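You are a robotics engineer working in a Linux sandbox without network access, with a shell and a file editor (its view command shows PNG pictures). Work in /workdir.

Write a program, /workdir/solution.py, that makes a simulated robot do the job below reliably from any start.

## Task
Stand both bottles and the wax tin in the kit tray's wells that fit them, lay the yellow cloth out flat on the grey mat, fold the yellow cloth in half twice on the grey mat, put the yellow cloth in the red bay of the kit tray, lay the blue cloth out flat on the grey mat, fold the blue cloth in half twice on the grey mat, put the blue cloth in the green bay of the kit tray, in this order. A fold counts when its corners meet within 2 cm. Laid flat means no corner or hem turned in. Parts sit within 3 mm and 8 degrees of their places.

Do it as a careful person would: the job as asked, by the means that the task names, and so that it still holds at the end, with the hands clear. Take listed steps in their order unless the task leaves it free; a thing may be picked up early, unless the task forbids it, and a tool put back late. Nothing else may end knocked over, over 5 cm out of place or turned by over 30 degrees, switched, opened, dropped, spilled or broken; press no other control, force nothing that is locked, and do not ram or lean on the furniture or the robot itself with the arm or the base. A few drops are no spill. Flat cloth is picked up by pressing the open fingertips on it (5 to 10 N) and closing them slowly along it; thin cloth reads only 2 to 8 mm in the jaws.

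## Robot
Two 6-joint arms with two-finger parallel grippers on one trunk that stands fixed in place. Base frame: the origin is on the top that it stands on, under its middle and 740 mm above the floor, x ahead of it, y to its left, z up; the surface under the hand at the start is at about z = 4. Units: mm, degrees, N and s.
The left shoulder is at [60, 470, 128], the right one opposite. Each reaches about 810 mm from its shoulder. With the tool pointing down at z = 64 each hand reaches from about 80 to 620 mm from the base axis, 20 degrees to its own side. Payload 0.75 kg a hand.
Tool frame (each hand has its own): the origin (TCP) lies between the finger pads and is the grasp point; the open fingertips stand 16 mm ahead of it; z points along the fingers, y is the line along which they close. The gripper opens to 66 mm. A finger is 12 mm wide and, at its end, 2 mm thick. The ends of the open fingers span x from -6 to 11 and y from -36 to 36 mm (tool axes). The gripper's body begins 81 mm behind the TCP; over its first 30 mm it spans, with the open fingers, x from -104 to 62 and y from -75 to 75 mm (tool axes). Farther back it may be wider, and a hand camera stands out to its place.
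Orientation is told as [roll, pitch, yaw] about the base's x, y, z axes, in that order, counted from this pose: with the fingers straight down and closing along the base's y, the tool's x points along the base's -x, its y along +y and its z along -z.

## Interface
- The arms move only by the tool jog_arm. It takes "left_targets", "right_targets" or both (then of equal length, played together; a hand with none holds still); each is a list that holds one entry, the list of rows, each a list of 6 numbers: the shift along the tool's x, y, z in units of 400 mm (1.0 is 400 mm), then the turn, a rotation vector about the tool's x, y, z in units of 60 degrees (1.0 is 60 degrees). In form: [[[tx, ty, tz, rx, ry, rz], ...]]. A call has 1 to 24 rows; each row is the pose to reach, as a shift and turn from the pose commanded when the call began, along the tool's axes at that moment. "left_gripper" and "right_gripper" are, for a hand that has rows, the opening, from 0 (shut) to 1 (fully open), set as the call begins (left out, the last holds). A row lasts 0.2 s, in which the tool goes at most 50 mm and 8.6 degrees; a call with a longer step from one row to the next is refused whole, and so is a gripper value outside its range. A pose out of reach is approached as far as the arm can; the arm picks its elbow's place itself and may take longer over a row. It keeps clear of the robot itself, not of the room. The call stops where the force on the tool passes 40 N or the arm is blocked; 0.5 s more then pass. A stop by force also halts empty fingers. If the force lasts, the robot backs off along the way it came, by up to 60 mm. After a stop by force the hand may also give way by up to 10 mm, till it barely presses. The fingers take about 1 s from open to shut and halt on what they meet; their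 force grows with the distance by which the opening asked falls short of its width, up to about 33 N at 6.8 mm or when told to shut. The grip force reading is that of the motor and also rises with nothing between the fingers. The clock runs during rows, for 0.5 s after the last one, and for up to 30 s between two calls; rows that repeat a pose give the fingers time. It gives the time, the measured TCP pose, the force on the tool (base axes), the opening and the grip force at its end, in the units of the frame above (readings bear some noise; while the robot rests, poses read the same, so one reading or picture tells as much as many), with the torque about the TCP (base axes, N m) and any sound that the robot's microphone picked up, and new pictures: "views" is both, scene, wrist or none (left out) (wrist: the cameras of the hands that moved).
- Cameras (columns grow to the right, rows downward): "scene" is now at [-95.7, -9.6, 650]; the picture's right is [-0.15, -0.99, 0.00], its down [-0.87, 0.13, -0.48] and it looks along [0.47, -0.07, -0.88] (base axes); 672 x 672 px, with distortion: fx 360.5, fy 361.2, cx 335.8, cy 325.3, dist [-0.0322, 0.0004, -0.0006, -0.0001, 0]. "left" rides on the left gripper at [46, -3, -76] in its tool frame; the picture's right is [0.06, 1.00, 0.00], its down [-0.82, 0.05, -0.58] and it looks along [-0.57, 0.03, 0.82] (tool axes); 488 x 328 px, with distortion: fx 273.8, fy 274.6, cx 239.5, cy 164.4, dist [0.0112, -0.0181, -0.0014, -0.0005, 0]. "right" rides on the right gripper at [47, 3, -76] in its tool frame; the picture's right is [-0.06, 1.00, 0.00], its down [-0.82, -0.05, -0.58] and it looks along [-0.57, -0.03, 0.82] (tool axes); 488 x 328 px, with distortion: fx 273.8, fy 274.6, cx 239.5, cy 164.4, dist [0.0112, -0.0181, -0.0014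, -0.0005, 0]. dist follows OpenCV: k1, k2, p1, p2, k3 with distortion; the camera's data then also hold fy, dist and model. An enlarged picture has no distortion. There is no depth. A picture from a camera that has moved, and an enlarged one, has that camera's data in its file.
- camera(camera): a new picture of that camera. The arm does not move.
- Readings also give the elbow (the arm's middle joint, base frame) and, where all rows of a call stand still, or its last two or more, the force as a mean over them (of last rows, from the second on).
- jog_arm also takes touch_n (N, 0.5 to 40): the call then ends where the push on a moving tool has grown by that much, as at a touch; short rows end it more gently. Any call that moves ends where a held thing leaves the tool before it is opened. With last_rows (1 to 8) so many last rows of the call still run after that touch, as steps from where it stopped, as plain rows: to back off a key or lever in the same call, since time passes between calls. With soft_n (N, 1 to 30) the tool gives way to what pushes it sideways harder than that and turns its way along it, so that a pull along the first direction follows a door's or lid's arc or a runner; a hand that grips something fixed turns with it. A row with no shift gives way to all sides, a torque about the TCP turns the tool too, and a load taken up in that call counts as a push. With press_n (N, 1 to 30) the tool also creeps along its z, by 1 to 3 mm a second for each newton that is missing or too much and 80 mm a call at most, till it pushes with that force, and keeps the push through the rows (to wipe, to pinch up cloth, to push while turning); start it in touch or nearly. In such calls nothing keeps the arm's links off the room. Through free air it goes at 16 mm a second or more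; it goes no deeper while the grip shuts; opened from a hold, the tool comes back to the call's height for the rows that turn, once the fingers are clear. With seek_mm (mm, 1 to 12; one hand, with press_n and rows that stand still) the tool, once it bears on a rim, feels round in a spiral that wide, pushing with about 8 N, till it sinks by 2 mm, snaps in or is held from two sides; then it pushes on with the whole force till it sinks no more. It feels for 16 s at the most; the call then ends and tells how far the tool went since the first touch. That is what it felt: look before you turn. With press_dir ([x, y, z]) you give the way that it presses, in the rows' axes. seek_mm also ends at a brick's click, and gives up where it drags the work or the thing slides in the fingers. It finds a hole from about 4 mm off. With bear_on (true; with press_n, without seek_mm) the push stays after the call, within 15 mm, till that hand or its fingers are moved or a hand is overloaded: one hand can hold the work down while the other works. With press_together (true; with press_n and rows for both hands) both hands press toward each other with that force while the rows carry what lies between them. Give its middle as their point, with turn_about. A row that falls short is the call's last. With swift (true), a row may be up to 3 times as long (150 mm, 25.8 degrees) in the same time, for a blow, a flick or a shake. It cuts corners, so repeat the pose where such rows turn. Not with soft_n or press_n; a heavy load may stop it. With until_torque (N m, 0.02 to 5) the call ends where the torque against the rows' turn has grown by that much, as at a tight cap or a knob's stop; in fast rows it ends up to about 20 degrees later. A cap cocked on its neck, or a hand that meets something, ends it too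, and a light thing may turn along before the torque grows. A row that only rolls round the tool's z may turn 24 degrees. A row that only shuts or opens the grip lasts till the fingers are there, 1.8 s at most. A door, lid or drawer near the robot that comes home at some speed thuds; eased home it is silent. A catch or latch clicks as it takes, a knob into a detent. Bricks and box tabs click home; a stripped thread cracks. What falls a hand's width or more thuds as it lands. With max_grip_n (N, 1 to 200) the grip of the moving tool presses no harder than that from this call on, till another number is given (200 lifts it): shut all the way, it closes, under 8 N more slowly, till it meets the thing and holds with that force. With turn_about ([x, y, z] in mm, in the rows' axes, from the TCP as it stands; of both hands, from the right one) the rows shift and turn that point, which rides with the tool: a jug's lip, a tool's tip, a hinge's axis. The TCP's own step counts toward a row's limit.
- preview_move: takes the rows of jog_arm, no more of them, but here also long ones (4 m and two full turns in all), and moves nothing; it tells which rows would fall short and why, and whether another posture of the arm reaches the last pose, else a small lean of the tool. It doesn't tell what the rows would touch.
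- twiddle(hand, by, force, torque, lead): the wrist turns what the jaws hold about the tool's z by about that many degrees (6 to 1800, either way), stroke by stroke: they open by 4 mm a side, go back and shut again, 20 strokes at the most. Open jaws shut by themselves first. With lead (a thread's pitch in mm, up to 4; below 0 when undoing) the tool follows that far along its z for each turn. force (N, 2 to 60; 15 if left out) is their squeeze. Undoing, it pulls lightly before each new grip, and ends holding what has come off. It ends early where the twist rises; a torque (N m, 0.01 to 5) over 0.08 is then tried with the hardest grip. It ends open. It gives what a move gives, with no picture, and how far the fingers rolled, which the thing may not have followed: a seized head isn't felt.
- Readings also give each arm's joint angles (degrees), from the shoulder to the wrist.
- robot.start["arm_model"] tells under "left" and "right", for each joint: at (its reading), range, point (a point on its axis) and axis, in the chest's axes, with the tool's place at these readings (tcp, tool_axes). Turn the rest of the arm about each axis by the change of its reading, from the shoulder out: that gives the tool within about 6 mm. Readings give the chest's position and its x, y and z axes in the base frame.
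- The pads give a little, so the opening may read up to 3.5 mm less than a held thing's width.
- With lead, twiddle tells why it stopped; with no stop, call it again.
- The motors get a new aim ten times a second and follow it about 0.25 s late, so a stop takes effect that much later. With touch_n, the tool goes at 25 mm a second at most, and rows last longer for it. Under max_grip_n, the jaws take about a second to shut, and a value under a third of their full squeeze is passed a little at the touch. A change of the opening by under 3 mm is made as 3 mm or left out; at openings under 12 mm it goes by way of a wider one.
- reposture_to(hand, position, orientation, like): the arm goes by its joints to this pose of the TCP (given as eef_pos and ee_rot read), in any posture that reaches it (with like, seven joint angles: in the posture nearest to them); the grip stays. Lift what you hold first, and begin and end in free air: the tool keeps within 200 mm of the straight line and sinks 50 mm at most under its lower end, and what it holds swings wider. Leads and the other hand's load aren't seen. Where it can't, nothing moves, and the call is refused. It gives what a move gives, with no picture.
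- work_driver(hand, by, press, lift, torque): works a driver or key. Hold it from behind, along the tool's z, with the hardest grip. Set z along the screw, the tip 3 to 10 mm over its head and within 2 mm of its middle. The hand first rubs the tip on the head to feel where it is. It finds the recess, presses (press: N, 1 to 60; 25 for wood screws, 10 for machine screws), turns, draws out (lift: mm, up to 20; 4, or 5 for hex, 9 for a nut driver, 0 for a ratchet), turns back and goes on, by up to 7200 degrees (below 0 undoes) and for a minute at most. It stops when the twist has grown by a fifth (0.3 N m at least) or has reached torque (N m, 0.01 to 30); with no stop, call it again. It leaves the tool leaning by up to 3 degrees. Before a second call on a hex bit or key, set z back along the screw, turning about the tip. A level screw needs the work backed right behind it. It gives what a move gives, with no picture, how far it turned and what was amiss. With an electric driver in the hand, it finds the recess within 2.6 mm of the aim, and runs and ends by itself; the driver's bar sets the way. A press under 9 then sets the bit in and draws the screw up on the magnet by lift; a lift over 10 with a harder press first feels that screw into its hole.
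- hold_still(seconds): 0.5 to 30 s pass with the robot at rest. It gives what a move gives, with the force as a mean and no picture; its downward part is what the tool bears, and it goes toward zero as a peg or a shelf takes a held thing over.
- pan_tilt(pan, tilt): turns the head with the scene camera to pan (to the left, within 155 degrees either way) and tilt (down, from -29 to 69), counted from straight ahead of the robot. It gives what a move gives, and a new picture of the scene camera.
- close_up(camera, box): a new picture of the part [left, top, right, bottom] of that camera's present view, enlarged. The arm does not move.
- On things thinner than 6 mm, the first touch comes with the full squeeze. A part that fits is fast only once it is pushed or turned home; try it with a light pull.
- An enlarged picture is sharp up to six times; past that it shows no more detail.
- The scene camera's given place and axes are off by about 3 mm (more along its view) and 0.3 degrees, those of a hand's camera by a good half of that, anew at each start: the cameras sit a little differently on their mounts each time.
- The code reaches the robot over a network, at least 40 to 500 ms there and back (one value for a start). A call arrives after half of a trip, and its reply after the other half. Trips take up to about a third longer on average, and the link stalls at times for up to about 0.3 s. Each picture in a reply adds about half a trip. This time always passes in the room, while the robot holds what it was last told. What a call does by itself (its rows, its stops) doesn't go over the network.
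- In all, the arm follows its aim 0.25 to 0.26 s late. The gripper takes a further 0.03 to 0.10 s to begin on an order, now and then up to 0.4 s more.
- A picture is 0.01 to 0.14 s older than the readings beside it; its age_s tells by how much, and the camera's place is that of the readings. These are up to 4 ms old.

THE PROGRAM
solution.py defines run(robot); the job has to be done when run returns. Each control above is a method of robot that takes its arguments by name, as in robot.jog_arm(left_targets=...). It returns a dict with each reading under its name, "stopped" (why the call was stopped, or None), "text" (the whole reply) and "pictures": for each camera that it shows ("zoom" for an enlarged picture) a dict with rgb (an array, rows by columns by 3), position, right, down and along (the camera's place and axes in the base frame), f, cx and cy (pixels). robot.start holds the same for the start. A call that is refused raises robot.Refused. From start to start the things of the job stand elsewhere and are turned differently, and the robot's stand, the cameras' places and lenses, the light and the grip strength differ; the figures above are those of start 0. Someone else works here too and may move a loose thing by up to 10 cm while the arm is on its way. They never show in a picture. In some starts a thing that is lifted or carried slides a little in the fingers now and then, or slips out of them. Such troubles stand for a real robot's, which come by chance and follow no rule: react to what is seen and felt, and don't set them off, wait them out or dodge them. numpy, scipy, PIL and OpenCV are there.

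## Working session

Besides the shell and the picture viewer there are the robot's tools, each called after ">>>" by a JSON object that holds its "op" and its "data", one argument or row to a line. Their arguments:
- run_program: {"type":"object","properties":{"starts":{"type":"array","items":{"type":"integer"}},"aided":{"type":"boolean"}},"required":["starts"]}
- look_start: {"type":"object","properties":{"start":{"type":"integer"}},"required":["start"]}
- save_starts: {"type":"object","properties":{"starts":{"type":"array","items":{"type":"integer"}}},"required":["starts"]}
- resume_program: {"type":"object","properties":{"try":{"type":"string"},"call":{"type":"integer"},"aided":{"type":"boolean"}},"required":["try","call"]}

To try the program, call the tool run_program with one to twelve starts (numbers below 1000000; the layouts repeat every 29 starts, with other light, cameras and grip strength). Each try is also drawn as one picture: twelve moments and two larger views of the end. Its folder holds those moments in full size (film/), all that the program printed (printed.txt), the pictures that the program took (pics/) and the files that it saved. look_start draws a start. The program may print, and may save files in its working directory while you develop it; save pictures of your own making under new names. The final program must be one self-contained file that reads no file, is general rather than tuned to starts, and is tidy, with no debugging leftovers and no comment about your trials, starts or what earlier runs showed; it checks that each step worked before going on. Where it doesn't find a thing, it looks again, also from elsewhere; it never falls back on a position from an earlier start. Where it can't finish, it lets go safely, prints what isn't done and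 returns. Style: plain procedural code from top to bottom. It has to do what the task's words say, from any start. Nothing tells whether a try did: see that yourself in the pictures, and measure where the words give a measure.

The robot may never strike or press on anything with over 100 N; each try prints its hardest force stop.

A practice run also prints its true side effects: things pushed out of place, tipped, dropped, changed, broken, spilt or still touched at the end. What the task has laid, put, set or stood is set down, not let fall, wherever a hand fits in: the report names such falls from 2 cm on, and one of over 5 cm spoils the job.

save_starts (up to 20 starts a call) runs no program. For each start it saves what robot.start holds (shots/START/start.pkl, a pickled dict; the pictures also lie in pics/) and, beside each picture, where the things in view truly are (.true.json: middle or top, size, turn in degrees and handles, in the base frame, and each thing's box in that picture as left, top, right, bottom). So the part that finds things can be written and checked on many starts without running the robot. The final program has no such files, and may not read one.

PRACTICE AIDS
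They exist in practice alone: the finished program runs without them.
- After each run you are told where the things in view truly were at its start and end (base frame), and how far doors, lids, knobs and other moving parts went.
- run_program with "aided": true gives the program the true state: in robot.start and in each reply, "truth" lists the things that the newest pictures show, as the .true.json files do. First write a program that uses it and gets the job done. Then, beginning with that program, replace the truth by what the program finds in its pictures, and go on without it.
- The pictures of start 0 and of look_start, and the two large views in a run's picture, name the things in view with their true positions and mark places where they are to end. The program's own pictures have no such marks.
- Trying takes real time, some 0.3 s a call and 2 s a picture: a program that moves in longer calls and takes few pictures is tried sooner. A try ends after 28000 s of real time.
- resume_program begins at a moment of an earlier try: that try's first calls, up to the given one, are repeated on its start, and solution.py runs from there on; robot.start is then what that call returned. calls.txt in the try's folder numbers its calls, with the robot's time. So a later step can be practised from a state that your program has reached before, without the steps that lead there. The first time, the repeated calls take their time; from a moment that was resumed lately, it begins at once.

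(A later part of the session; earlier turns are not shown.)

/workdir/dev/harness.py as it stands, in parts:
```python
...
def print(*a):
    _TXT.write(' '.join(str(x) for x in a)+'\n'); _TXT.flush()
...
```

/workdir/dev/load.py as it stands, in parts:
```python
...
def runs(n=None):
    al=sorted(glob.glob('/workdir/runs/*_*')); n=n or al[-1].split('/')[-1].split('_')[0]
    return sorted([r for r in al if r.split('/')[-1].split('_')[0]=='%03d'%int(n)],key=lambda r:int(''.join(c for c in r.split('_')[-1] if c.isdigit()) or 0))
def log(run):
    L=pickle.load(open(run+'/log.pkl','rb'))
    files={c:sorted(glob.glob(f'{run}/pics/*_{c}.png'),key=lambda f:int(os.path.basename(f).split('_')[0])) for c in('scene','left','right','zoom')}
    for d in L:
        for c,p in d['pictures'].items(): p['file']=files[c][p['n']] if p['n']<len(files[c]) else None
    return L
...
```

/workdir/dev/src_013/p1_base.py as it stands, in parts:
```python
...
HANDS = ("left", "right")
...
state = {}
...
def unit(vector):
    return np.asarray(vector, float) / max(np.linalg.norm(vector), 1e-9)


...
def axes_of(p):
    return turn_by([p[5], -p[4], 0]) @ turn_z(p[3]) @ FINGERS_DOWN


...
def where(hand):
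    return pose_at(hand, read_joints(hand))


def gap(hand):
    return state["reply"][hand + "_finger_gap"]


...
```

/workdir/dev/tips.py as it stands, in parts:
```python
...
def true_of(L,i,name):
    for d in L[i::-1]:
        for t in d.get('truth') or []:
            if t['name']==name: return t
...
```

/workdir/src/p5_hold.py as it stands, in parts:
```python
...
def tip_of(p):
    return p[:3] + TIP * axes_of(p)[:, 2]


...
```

View /workdir/view/a.png

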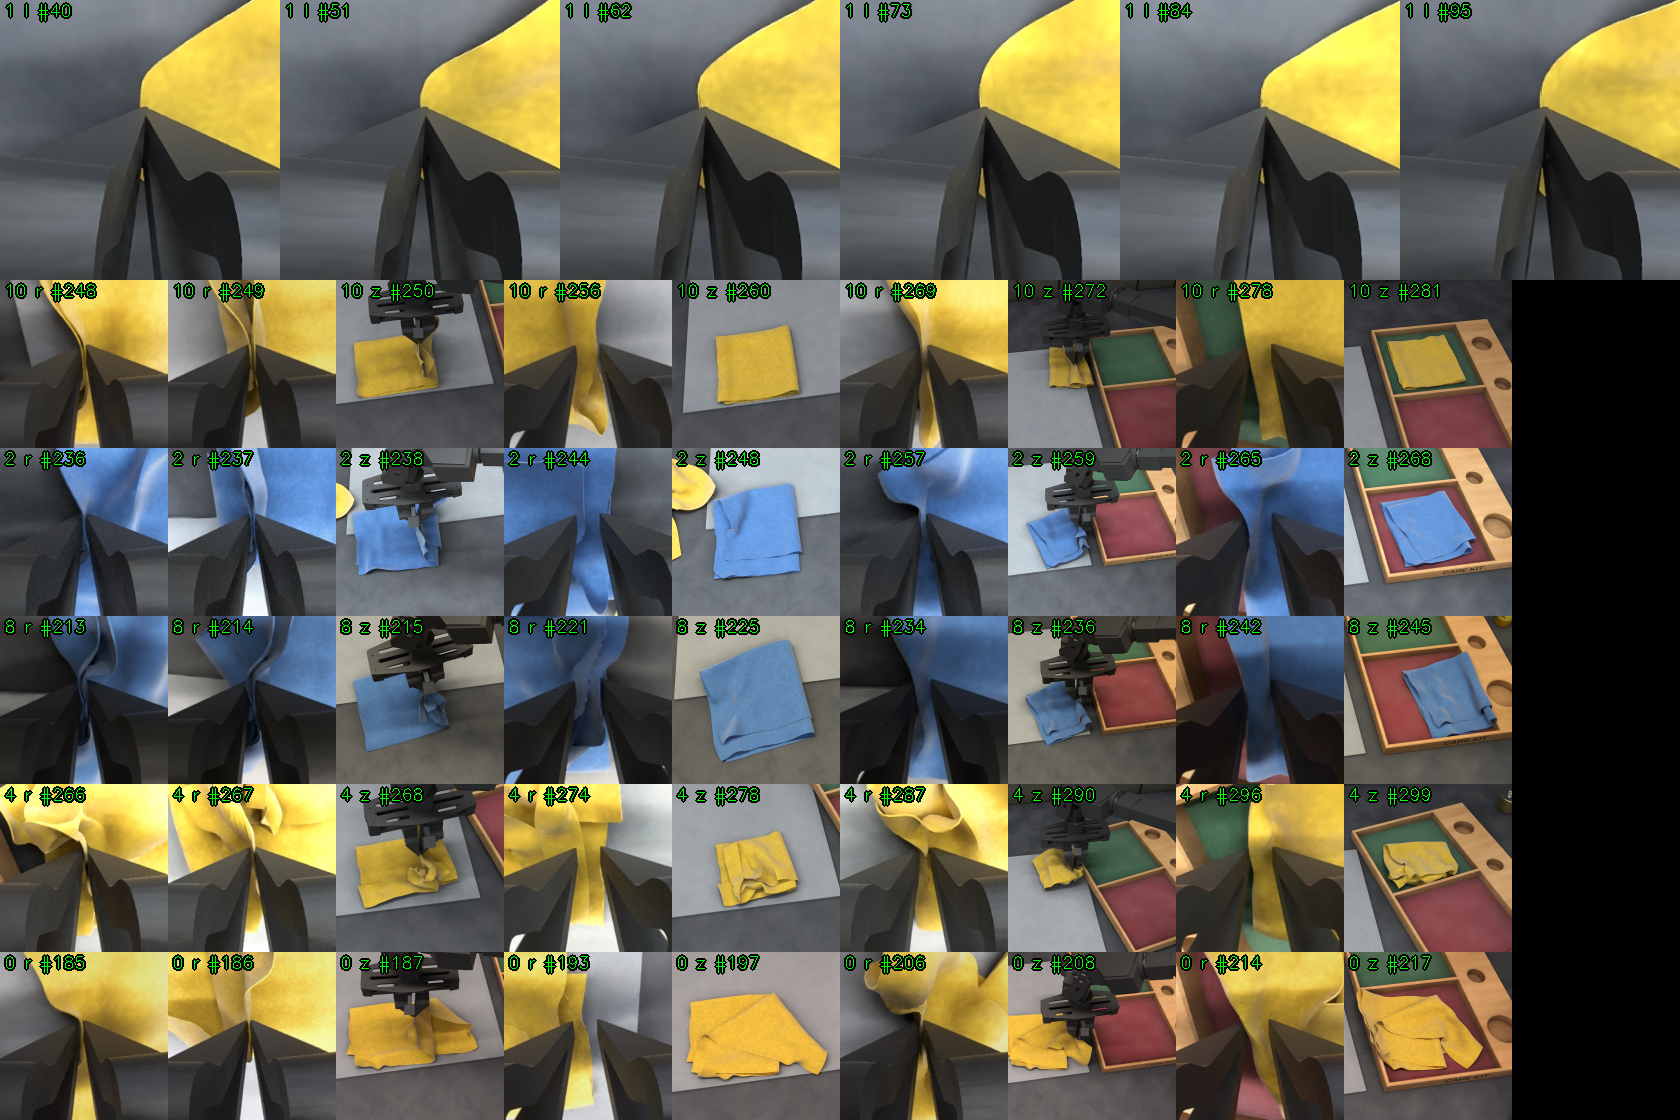

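```bash
cd /workdir/dev; cat > pin.py <<'E'
from tips import *
for n in sys.argv[1:]:
  for r in runs(n):
    L=log(r)
    for i,d in enumerate(L):
        if d['what']=='jog_arm' and 'pinch' in d['stack'] and 'press' in d['stack'] and d['pictures'] and any(d['args'].get(h+'_gripper')==0 for h in HANDS):
            st=pickle.loads(d['state']); state.update(st); shift=st.get('shift',np.r_[st['mat'][:2]-true_of(L,i,'grey mat')['top'][:2],0])
            for h in d['pictures']:
                state['reply']=d; p=where(h); state['reply']=L[i-1]; p0=where(h); w=gap(h)
                best=min(((np.linalg.norm(np.array(c)+shift-tip_of(p)),col,j) for col in('yellow','blue') for j,c in enumerate(true_of(L,i,col+' cloth')['own_corners'])))
                if best[0]>45: continue
                _,col,j=best; c=np.array(true_of(L,i,col+' cloth')['own_corners'][j])+shift
                k=max(k for k in range(i) if 'zoom' in L[k]['pictures']); t0=true_of(L,k,col+' cloth'); c0=np.array(t0['own_corners'][j])+shift
                inw=unit(axes_of(p0)[:2,1]); inw*=np.sign(inw@(np.array(t0['centre'][:2])-c0[:2])); side=np.array([-inw[1],inw[0]])
                loc=axes_of(p).T@(c-tip_of(p))
                k2=[k for k in range(i,len(L)) if 'zoom' in L[k]['pictures'] and 'see_cloth' in L[k]['stack']][:1]
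                c2=true_of(L,k2[0],col+' cloth')['own_corners'][j] if k2 else [0,0,0]
                print(n,r.split('start')[-1],i,[x for x in d['stack'] if x not in('spread','run')][0][:6],col[0],'j',j%2,'w %.0f'%w,'z0 %.0f'%c0[2],'depth %.0f'%((tip_of(p0)-c0)[:2]@inw+w/2),'side %.0f'%((tip_of(p0)-c0)[:2]@side),'lean %.0f'%np.linalg.norm(p0[4:]),'went %.0f'%((p-p0)[:2]@inw),'gap',d[h+'_finger_gap'],'up %.0f x %.0f y %.0f'%(-loc[2],loc[0],loc[1]*np.sign(axes_of(p)[:2,1]@inw)),'then z %.0f'%c2[2])
E
python3 pin.py 12 16 | grep -v "16 .* fold_a" | awk '{print}' | sort -k7,7n -k13,13n | cut -d' ' -f1-40 | head -120
```

```text
16 11 58 stretc b j 0 w 34 z0 5 depth -15 side 9 lean 1 went -0 gap 1.4 up 1 x 2 y 35 then z 5
16 10 89 stretc y j 0 w 34 z0 21 depth 8 side -20 lean 0 went 4 gap 1.6 up 10 x 20 y -2 then z 13
12 0 57 fold_a y j 0 w 30 z0 5 depth 12 side -9 lean 25 went 8 gap 1.4 up -3 x 6 y 1 then z 0
12 3 100 fold_a y j 0 w 31 z0 18 depth 15 side 0 lean 0 went 9 gap 1.7 up 5 x 1 y -1 then z 9
16 9 80 stretc y j 0 w 34 z0 1 depth 16 side 19 lean 0 went 2 gap 1.7 up 8 x 20 y 1 then z 6
12 1 143 fold_a y j 0 w 30 z0 5 depth 17 side 2 lean 1 went 8 gap 1.4 up -1 x 2 y 1 then z 0
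16 11 114 stretc b j 0 w 34 z0 14 depth 17 side 7 lean 13 went 8 gap 1.4 up 10 x -3 y 1 then z 13
12 2 115 fold_a y j 0 w 30 z0 11 depth 18 side -5 lean 25 went 11 gap 1.6 up 7 x 8 y 1 then z 12
16 11 78 stretc b j 0 w 34 z0 15 depth 18 side 6 lean 8 went -1 gap 0.0 up -2 x 4 y -2 then z 10
16 2 69 stretc b j 0 w 34 z0 1 depth 18 side 2 lean 0 went 0 gap 1.4 up -5 x -3 y -6 then z 5
16 11 102 stretc b j 0 w 35 z0 12 depth 19 side 6 lean 9 went -0 gap 1.4 up 8 x 2 y 1 then z 14
16 11 90 stretc b j 0 w 34 z0 10 depth 20 side 5 lean 8 went -1 gap 1.4 up 1 x 3 y 1 then z 12
16 2 89 stretc b j 0 w 34 z0 7 depth 20 side 5 lean 41 went 10 gap 1.6 up -6 x 2 y 0 then z 6
16 1 40 hang_a y j 0 w 34 z0 1 depth 21 side 1 lean 0 went 0 gap 0.0 up -1 x -3 y -1 then z 1
16 3 78 stretc y j 0 w 34 z0 11 depth 21 side 3 lean 4 went 12 gap 1.9 up 8 x 4 y 0 then z 8
16 1 51 hang_a y j 0 w 34 z0 1 depth 22 side 2 lean 0 went 1 gap 0.0 up -1 x -4 y -0 then z 1
16 1 84 hang_a y j 0 w 34 z0 1 depth 22 side 3 lean 0 went 1 gap 0.0 up -1 x -4 y -0 then z 1
16 10 40 hang_a y j 0 w 34 z0 1 depth 22 side -3 lean 0 went -0 gap 0.0 up -1 x 2 y 0 then z 1
16 10 51 hang_a y j 0 w 34 z0 1 depth 22 side -1 lean 0 went 1 gap 1.4 up -1 x -1 y 1 then z 9
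16 0 39 stretc y j 0 w 34 z0 7 depth 23 side -14 lean 28 went 4 gap 1.4 up -0 x 12 y -0 then z 16
16 1 73 hang_a y j 0 w 34 z0 1 depth 23 side 3 lean 0 went 1 gap 0.0 up -1 x -5 y -1 then z 1
16 1 95 hang_a y j 0 w 34 z0 1 depth 23 side 2 lean 0 went 0 gap 0.0 up -1 x -5 y 0 then z 1
16 3 40 hang_a y j 0 w 34 z0 1 depth 23 side -1 lean 0 went 1 gap 1.5 up -0 x -0 y -0 then z 3
16 4 40 hang_a y j 0 w 34 z0 1 depth 23 side -2 lean 1 went -0 gap 1.3 up -2 x 0 y -0 then z 1
16 4 78 stretc y j 0 w 34 z0 8 depth 23 side 5 lean 5 went 5 gap 0.0 up -1 x 6 y -7 then z 9
16 6 40 hang_a y j 0 w 34 z0 8 depth 23 side -5 lean 0 went 0 gap 1.3 up -1 x 4 y -1 then z 5
16 8 57 stretc b j 0 w 34 z0 1 depth 23 side 2 lean 0 went 4 gap 1.4 up 8 x 1 y 0 then z 11
16 1 62 hang_a y j 0 w 34 z0 1 depth 24 side 2 lean 0 went 0 gap 0.0 up -1 x -5 y -0 then z 1
16 7 40 stretc y j 0 w 34 z0 1 depth 24 side -9 lean 20 went -6 gap 1.6 up -1 x 7 y -0 then z 5
16 7 80 stretc y j 0 w 35 z0 5 depth 24 side 0 lean 1 went 6 gap 1.2 up -2 x 0 y 0 then z 5
16 9 113 stretc y j 0 w 34 z0 7 depth 24 side -12 lean 3 went -6 gap 0.0 up -15 x 11 y 2 then z 9
16 10 109 stretc y j 0 w 34 z0 13 depth 25 side -4 lean 0 went 0 gap 1.6 up 9 x 11 y 2 then z 13
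16 2 58 stretc b j 0 w 34 z0 5 depth 25 side -1 lean 0 went 5 gap 0.0 up -2 x 0 y -1 then z 5
16 5 78 stretc b j 0 w 34 z0 6 depth 25 side -0 lean 0 went 5 gap 1.5 up -1 x -1 y -1 then z 14
16 9 51 stretc y j 0 w 34 z0 5 depth 25 side 13 lean 25 went 1 gap 0.0 up 6 x 26 y 1 then z 5
16 10 69 stretc y j 0 w 34 z0 10 depth 26 side -3 lean 0 went 0 gap 1.4 up 10 x 6 y 1 then z 21
16 10 69 stretc y j 0 w 34 z0 9 depth 26 side 5 lean 1 went 3 gap 1.6 up 2 x 3 y -2 then z 11
16 4 58 stretc y j 0 w 34 z0 1 depth 26 side 0 lean 0 went 5 gap 1.7 up 10 x 0 y 0 then z 8
16 4 89 stretc y j 0 w 34 z0 9 depth 26 side 6 lean 8 went 7 gap 1.7 up 17 x -0 y 0 then z 16
16 6 58 stretc y j 0 w 34 z0 5 depth 26 side -1 lean 0 went 7 gap 2.1 up 0 x 13 y 0 then z 7
16 9 40 stretc y j 0 w 34 z0 5 depth 26 side 12 lean 25 went 3 gap 0.0 up -0 x 16 y -8 then z 5
16 9 62 hang_a y j 0 w 34 z0 5 depth 26 side -3 lean 0 went 1 gap 1.4 up -1 x 2 y -1 then z 1
16 9 101 stretc y j 0 w 34 z0 4 depth 27 side -12 lean 3 went -8 gap 0.0 up -17 x 4 y -2 then z 7
16 3 58 stretc y j 0 w 34 z0 3 depth 28 side -1 lean 1 went 6 gap 1.7 up 8 x -12 y 1 then z 11
16 3 98 stretc y j 0 w 44 z0 8 depth 29 side 5 lean 25 went 7 gap 1.7 up -0 x 8 y 0 then z 7
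16 7 60 stretc y j 0 w 45 z0 5 depth 32 side -31 lean 0 went -1 gap 2.2 up 1 x 27 y 3 then z 9
16 9 80 stretc y j 1 w 34 z0 12 depth -29 side -1 lean 1 went 3 gap 1.7 up 7 x -4 y 38 then z 9
12 1 143 fold_a y j 1 w 30 z0 5 depth 6 side -6 lean 24 went 12 gap 0.0 up -3 x 9 y 1 then z 0
12 3 100 fold_a y j 1 w 30 z0 16 depth 6 side 15 lean 24 went 12 gap 1.7 up 13 x 9 y 1 then z 10
16 10 89 stretc y j 1 w 33 z0 5 depth 7 side 1 lean 0 went 6 gap 2.1 up -1 x -4 y 0 then z 5
12 0 57 fold_a y j 1 w 30 z0 12 depth 8 side 4 lean 1 went 12 gap 0.0 up -2 x 9 y -8 then z 0
12 2 115 fold_a y j 1 w 31 z0 10 depth 9 side 6 lean 0 went 8 gap 0.9 up 4 x 5 y 0 then z 12
16 4 58 stretc y j 1 w 44 z0 5 depth 15 side -3 lean 0 went 1 gap 1.9 up -2 x -4 y 6 then z 5
16 2 89 stretc b j 1 w 34 z0 5 depth 16 side -9 lean 0 went 0 gap 6.4 up 5 x 15 y -3 then z 5
16 2 58 stretc b j 1 w 34 z0 1 depth 17 side 24 lean 0 went 2 gap 1.6 up -1 x 20 y 1 then z 1
16 3 78 stretc y j 1 w 44 z0 5 depth 17 side 2 lean 0 went 17 gap 2.1 up -2 x -1 y -2 then z 5
16 9 51 stretc y j 1 w 34 z0 7 depth 18 side 1 lean 0 went 0 gap 1.7 up 5 x 1 y 0 then z 7
16 11 58 stretc b j 1 w 44 z0 1 depth 19 side -7 lean 1 went 2 gap 1.4 up 12 x 4 y -2 then z 14
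16 3 98 stretc y j 1 w 44 z0 5 depth 19 side -9 lean 0 went 7 gap 1.9 up -1 x 5 y -1 then z 5
16 4 89 stretc y j 1 w 44 z0 5 depth 19 side 14 lean 13 went 12 gap 1.7 up 0 x 12 y 0 then z 5
16 9 40 stretc y j 1 w 34 z0 4 depth 21 side 1 lean 0 went 0 gap 1.1 up 4 x -0 y 0 then z 7
16 0 39 stretc y j 1 w 34 z0 5 depth 22 side 2 lean 1 went 1 gap 1.1 up 5 x 0 y -0 then z 19
16 8 57 stretc b j 1 w 44 z0 1 depth 22 side -8 lean 0 went 0 gap 1.8 up 6 x -4 y 0 then z 9
16 11 102 stretc b j 1 w 44 z0 1 depth 23 side -14 lean 1 went -8 gap 0.0 up -22 x 8 y 3 then z 1
16 6 58 stretc y j 1 w 44 z0 9 depth 23 side -11 lean 0 went 8 gap 1.6 up 5 x -10 y -10 then z 12
16 7 80 stretc y j 1 w 43 z0 5 depth 23 side 2 lean 0 went 16 gap 1.9 up 4 x 2 y 0 then z 5
16 11 114 stretc b j 1 w 44 z0 1 depth 24 side -13 lean 1 went -6 gap 0.0 up -22 x 11 y 3 then z 1
16 4 78 stretc y j 1 w 34 z0 5 depth 24 side 2 lean 8 went 10 gap 1.7 up -2 x 3 y 0 then z 5
16 5 58 stretc b j 1 w 44 z0 1 depth 24 side 13 lean 0 went 4 gap 1.7 up 11 x 10 y -1 then z 8
16 9 101 stretc y j 1 w 34 z0 5 depth 24 side 4 lean 4 went 2 gap 0.0 up -2 x 4 y -10 then z 5
16 9 113 stretc y j 1 w 34 z0 5 depth 24 side 4 lean 5 went -0 gap 0.0 up -3 x 5 y -7 then z 5
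16 10 109 stretc y j 1 w 34 z0 10 depth 25 side 1 lean 0 went -0 gap 0.7 up 5 x -4 y -1 then z 10
16 11 90 stretc b j 1 w 44 z0 1 depth 25 side -22 lean 3 went -7 gap 0.0 up -22 x 12 y 2 then z 1
16 2 69 stretc b j 1 w 34 z0 5 depth 25 side 0 lean 0 went 0 gap 1.6 up -1 x -1 y -1 then z 5
16 5 40 hang_a b j 1 w 34 z0 1 depth 26 side 3 lean 0 went 6 gap 1.6 up 2 x 4 y -1 then z 1
16 8 39 hang_a b j 1 w 34 z0 1 depth 26 side 3 lean 4 went 5 gap 1.8 up 1 x 2 y -1 then z 1
16 11 40 hang_a b j 1 w 34 z0 1 depth 27 side 2 lean 1 went 7 gap 1.8 up 1 x 1 y -1 then z 1
16 2 40 hang_a b j 1 w 34 z0 1 depth 27 side 4 lean 9 went 4 gap 1.6 up -1 x 0 y -9 then z 1
16 5 78 stretc b j 1 w 43 z0 8 depth 27 side -4 lean 1 went 4 gap 1.7 up 5 x -0 y -1 then z 5
16 11 78 stretc b j 1 w 35 z0 1 depth 28 side -2 lean 2 went -6 gap 0.0 up -22 x 4 y 1 then z 1
16 3 58 stretc y j 1 w 44 z0 5 depth 29 side -4 lean 0 went 3 gap 2.1 up -1 x 2 y -1 then z 7
16 5 58 stretc b j 1 w 44 z0 22 depth 30 side -15 lean 1 went 2 gap 2.0 up 12 x 13 y -1 then z 18
16 7 60 stretc y j 1 w 44 z0 5 depth 31 side 1 lean 0 went 11 gap 1.6 up -1 x 3 y 1 then z 5
```

```bash
cd /workdir; ls; ls src dev; wc -l src/*.py; cat src/p1_base.py
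```

```text
dev
pics
runs
shots
solution.py
src
start0
view
dev:
build.sh
cal.pkl
check.py
common.py
e1.py
e2.py
e3.py
e4.py
e5.py
e6.py
e7.py
e8.py
e9.py
edge.py
f.py
fr.py
g.sh
geo.py
harness.py
keys.py
kin0.py
lib0.py
load.py
m.py
mont.py
pin.py
plot.py
q.py
resume.py
rs.py
s.py
sh.py
src_013
t1.py
t10.py
t2.py
t3.py
t4.py
t5.py
t6.py
t7.py
t8.py
t9.py
tips.py
w.py
z.py

src:
p1_base.py
p2_sight.py
p4_cloth.py
p5_hold.py
p6_spread.py
p7_fold.py
  278 src/p1_base.py
  317 src/p2_sight.py
  116 src/p4_cloth.py
  145 src/p5_hold.py
  164 src/p6_spread.py
  112 src/p7_fold.py
 1132 total
"""Stock the care kit: stand the bottles and the tin in their wells, then spread, fold and stow both cloths.

Lengths are in mm and angles in degrees. A hand's pose is [x, y, z, yaw, lean x, lean y]: the place of the
TCP, the heading that its camera faces, and the way that the fingers lean from straight down.
"""
import cv2
import numpy as np
from scipy.ndimage import gaussian_filter1d, minimum_filter1d
from scipy.optimize import least_squares
from scipy.spatial.transform import Rotation

HANDS = ("left", "right")
SIDE = {"left": 1.0, "right": -1.0}
FINGERS_DOWN = np.diag([-1.0, 1.0, -1.0])
REAL_JOINTS = [0, 1, 3, 4, 5, 6]
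FULL_GAP = 66.0
TIP = 16.0

state = {}


class GiveUp(Exception):
    """A step cannot be finished."""


# ---------------------------------------------------------------- geometry

def wrap(angle, period=360.0):
    return (angle + period / 2) % period - period / 2


def unit(vector):
    return np.asarray(vector, float) / max(np.linalg.norm(vector), 1e-9)


def heading(vector):
    return np.degrees(np.arctan2(vector[1], vector[0]))


def toward(angle):
    return np.array([np.cos(np.radians(angle)), np.sin(np.radians(angle))])


def distance(a, b):
    return np.linalg.norm(np.asarray(a, float)[:2] - np.asarray(b, float)[:2])


def turn_y(angle):
    c, s = toward(angle)
    return np.array([[c, 0, s], [0, 1, 0], [-s, 0, c]])


def turn_z(angle):
    c, s = toward(angle)
    return np.array([[c, -s, 0], [s, c, 0], [0, 0, 1]])


def turn_by(vector):
    return Rotation.from_rotvec(np.radians(vector)).as_matrix()


def pose(place, z, yaw=0.0, lean=(0.0, 0.0)):
    return np.array([place[0], place[1], z, yaw, lean[0], lean[1]], float)


def shifted(p, by):
    return p + np.r_[by, np.zeros(6 - len(by))]


def at_height(p, z):
    return np.r_[p[:2], z, p[3:]]


def axes_of(p):
    return turn_by([p[5], -p[4], 0]) @ turn_z(p[3]) @ FINGERS_DOWN


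# ---------------------------------------------------------------- kinematics

def arm_from_model(start, hand):
    """Link lengths of an arm. Its errors (joint zeros, seat, camera mount) are found by calibrate_hand."""
    model = start["arm_model"][hand]
    points = np.array(model["point"])
    upper = points[3] - points[1]
    return {"shoulder": points[1] + start["chest position"],
            "upper": np.linalg.norm(upper),
            "crook": heading([upper[2], upper[:2] @ toward(-SIDE[hand] * model["at"][0])]) - model["at"][1],
            "fore": np.linalg.norm(points[5] - points[3]),
            "hand": np.linalg.norm(np.array(model["tcp"]) - points[5]),
            "range": np.array(model["range"])[REAL_JOINTS],
            "errors": np.zeros(17)}


def forward(hand, q):
    """Place and axes of the tool that the joint angles q stand for."""
    arm, s = state["arm"][hand], -SIDE[hand]
    waist = turn_z(s * q[0])
    fore = waist @ turn_y(q[1] + q[2])
    axes = fore @ turn_z(s * q[3]) @ turn_y(q[4]) @ turn_z(s * q[5])
    elbow = arm["shoulder"] + arm["upper"] * (waist @ turn_y(q[1] + arm["crook"]))[:, 2]
    return elbow + arm["fore"] * fore[:, 2] + arm["hand"] * axes[:, 2], axes


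def inverse(hand, place, axes):
    """Joint angles (elbow up) for a tool pose, and by how much the wrist is within the arm's reach."""
    arm, s = state["arm"][hand], -SIDE[hand]
    wrist = place - arm["hand"] * axes[:, 2] - arm["shoulder"]
    a, b, far = arm["upper"], arm["fore"], np.linalg.norm(wrist)
    slope = np.degrees(np.arccos(wrist[2] / far))
    upper = slope - np.degrees(np.arccos(np.clip((a * a + far * far - b * b) / (2 * a * far), -1, 1)))
    fore = slope + np.degrees(np.arccos(np.clip((b * b + far * far - a * a) / (2 * b * far), -1, 1)))
    rest = (turn_z(heading(wrist)) @ turn_y(fore)).T @ axes
    q = [s * heading(wrist), upper - arm["crook"], fore - upper + arm["crook"], s * heading(rest[:, 2]),
         np.degrees(np.arccos(np.clip(rest[2, 2], -1, 1))), s * heading([-rest[2, 0], rest[2, 1]])]
    return np.array(q), a + b - far


def true_tool(hand, q, errors=None):
    """Where the tool truly is when the joints read q."""
    arm = state["arm"][hand]
    errors = arm["errors"] if errors is None else errors
    place, axes = forward(hand, q + errors[:6])
    seat = turn_by([errors[9], errors[10], 0])
    return arm["shoulder"] + errors[6:9] + seat @ (place - arm["shoulder"]), seat @ axes


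def joints_for(hand, p):
    """The joint readings at which the tool truly has the pose p, and the reach that is left."""
    arm = state["arm"][hand]
    errors = arm["errors"]
    seat = turn_by([errors[9], errors[10], 0])
    place = arm["shoulder"] + seat.T @ (p[:3] - arm["shoulder"] - errors[6:9])
    q, spare = inverse(hand, place, seat.T @ axes_of(p))
    return q - errors[:6], spare


def reachable(hand, p, spare=10.0):
    q, left_over = joints_for(hand, p)
    limits = state["arm"][hand]["range"]
    return bool(left_over > spare and q[4] > 14 and abs(q[3]) < 95
                and np.all(q > limits[:, 0] + 4) and np.all(q < limits[:, 1] - 4))


def outward(hand, place):
    """Heading from the hand's shoulder to a place."""
    return heading(np.asarray(place)[:2] - state["arm"][hand]["shoulder"][:2])


def read_tool(hand):
    reply = state["reply"]
    axes = Rotation.from_euler("xyz", reply[hand + "_ee_rot"], degrees=True).as_matrix() @ FINGERS_DOWN
    return np.array(reply[hand + "_eef_pos"], float), axes


def read_joints(hand):
    return inverse(hand, *read_tool(hand))[0]


def pose_at(hand, q):
    """The hand's true pose at the joint readings q."""
    place, axes = true_tool(hand, q)
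    lean = unit(axes[:2, 2]) * np.degrees(np.arccos(np.clip(-axes[2, 2], -1, 1)))
    upright = turn_by([-lean[1], lean[0], 0]) @ axes
    return facing(hand, np.r_[place, heading(-upright[:, 0]), lean])


def facing(hand, p):
    """The same pose, with its yaw counted the way round that the wrist can turn."""
    out = outward(hand, p)
    return np.r_[p[:3], out + wrap(p[3] - out), p[4:]]


def where(hand):
    return pose_at(hand, read_joints(hand))


def gap(hand):
    return state["reply"][hand + "_finger_gap"]


# ---------------------------------------------------------------- motion

def resync(hand):
    """Count the next rows from where the hand has got to."""
    state["command"][hand] = read_tool(hand)
    state["aim"][hand] = where(hand)


def follow(paths, gaps=None, **options):
    """Play one pose a row for each hand in paths. Returns why the robot stopped early, or None."""
    views = options.pop("views", None)
    count = len(next(iter(paths.values())))
    for first in range(0, count, 24):
        order, goals = dict(options), {}
        for hand, path in paths.items():
            place, axes = state["command"][hand]
            goals[hand] = [forward(hand, joints_for(hand, p)[0]) for p in path[first:first + 24]]
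            order[hand + "_targets"] = [[
                np.r_[axes.T @ (to - place) / 400, Rotation.from_matrix(axes.T @ turn).as_rotvec(degrees=True) / 60]
                .round(6).tolist() for to, turn in goals[hand]]]
            if gaps and hand in gaps:
                order[hand + "_gripper"] = float(np.clip(gaps[hand] / FULL_GAP, 0, 1))
        if views and first + 24 >= count:
            order["views"] = views
        state["reply"] = state["robot"].jog_arm(**order)
        for hand, path in paths.items():
            state["command"][hand] = goals[hand][-1]
            state["aim"][hand] = np.array(path[first:first + 24][-1], float)
            if state["reply"]["stopped"] or "press_n" in options or "soft_n" in options:
                resync(hand)
        if state["reply"]["stopped"]:
            return state["reply"]["stopped"]
    return None


def rows_between(a, b, pace):
    turn = Rotation.from_matrix(axes_of(a).T @ axes_of(b)).magnitude()
    turn = max(np.degrees(turn), np.hypot(b[3] - a[3], np.linalg.norm(b[4:] - a[4:])))
    return max(1, int(np.ceil(max(np.linalg.norm(b[:3] - a[:3]) / pace, turn / 6.5))))


def move(routes, pace=40.0, rest=0, gaps=None, **options):
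    """Take each hand along straight lines through its poses, pace mm a row; the hands keep in step."""
    routes = {hand: np.vstack([state["aim"][hand], route]) for hand, route in routes.items()}
    paths = {hand: [] for hand in routes}
    for leg in range(len(next(iter(routes.values()))) - 1):
        rows = max(rows_between(route[leg], route[leg + 1], pace) for route in routes.values())
        for hand, route in routes.items():
            paths[hand] += list(np.linspace(route[leg], route[leg + 1], rows + 1)[1:])
    return follow({hand: path + path[-1:] * rest for hand, path in paths.items()}, gaps, **options)


def stay(hands, rows, gaps=None, **options):
    return follow({hand: [state["aim"][hand]] * rows for hand in hands}, gaps, **options)


def travel(goals, gaps=None, **options):
    """Swing the hands to their goals through free air, joint by joint and never lower than the ends."""
    ends = {hand: (joints_for(hand, state["aim"][hand])[0], joints_for(hand, goal)[0]) for hand, goal in goals.items()}
    for rows in range(1, 100):
        paths = {hand: np.array([pose_at(hand, q) for q in np.linspace(*ends[hand], rows + 1)]) for hand in goals}
        for path in paths.values():
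            path[:, 2] = np.maximum(path[:, 2], np.linspace(path[0, 2], path[-1, 2], rows + 1))
        if all(rows_between(a, b, 42) == 1 for path in paths.values() for a, b in zip(path, path[1:])):
            break
    return follow({hand: list(path[1:]) for hand, path in paths.items()}, gaps, **options)


def rest_pose(hand):
    place = state["arm"][hand]["shoulder"][:2] + [180, -30 * SIDE[hand]]
    return pose(place, 270, outward(hand, place))


def park(*hands):
    """Bring the hands out of the scene camera's way."""
    away = [hand for hand in hands if np.abs(state["aim"][hand] - rest_pose(hand)).max() > 5]
    if away:
        travel({hand: rest_pose(hand) for hand in away})


def wake(robot):
    start = robot.start
    state.clear()
    state.update(robot=robot, reply=start, command={}, aim={}, arm={hand: arm_from_model(start, hand) for hand in HANDS})
    state["mount"] = {hand: hand_view(hand, start["pictures"][hand])["mount"] for hand in HANDS}
    for hand in HANDS:
        resync(hand)


def settle(goals, within=1.5, tries=2):
    """Correct the hands until their readings agree with the goals."""
    for _ in range(tries):
        off = {hand: goal for hand, goal in goals.items() if np.linalg.norm((goal - where(hand))[:3]) > within}
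        if not off:
            return
        for hand in off:
            resync(hand)
        move(off)
```

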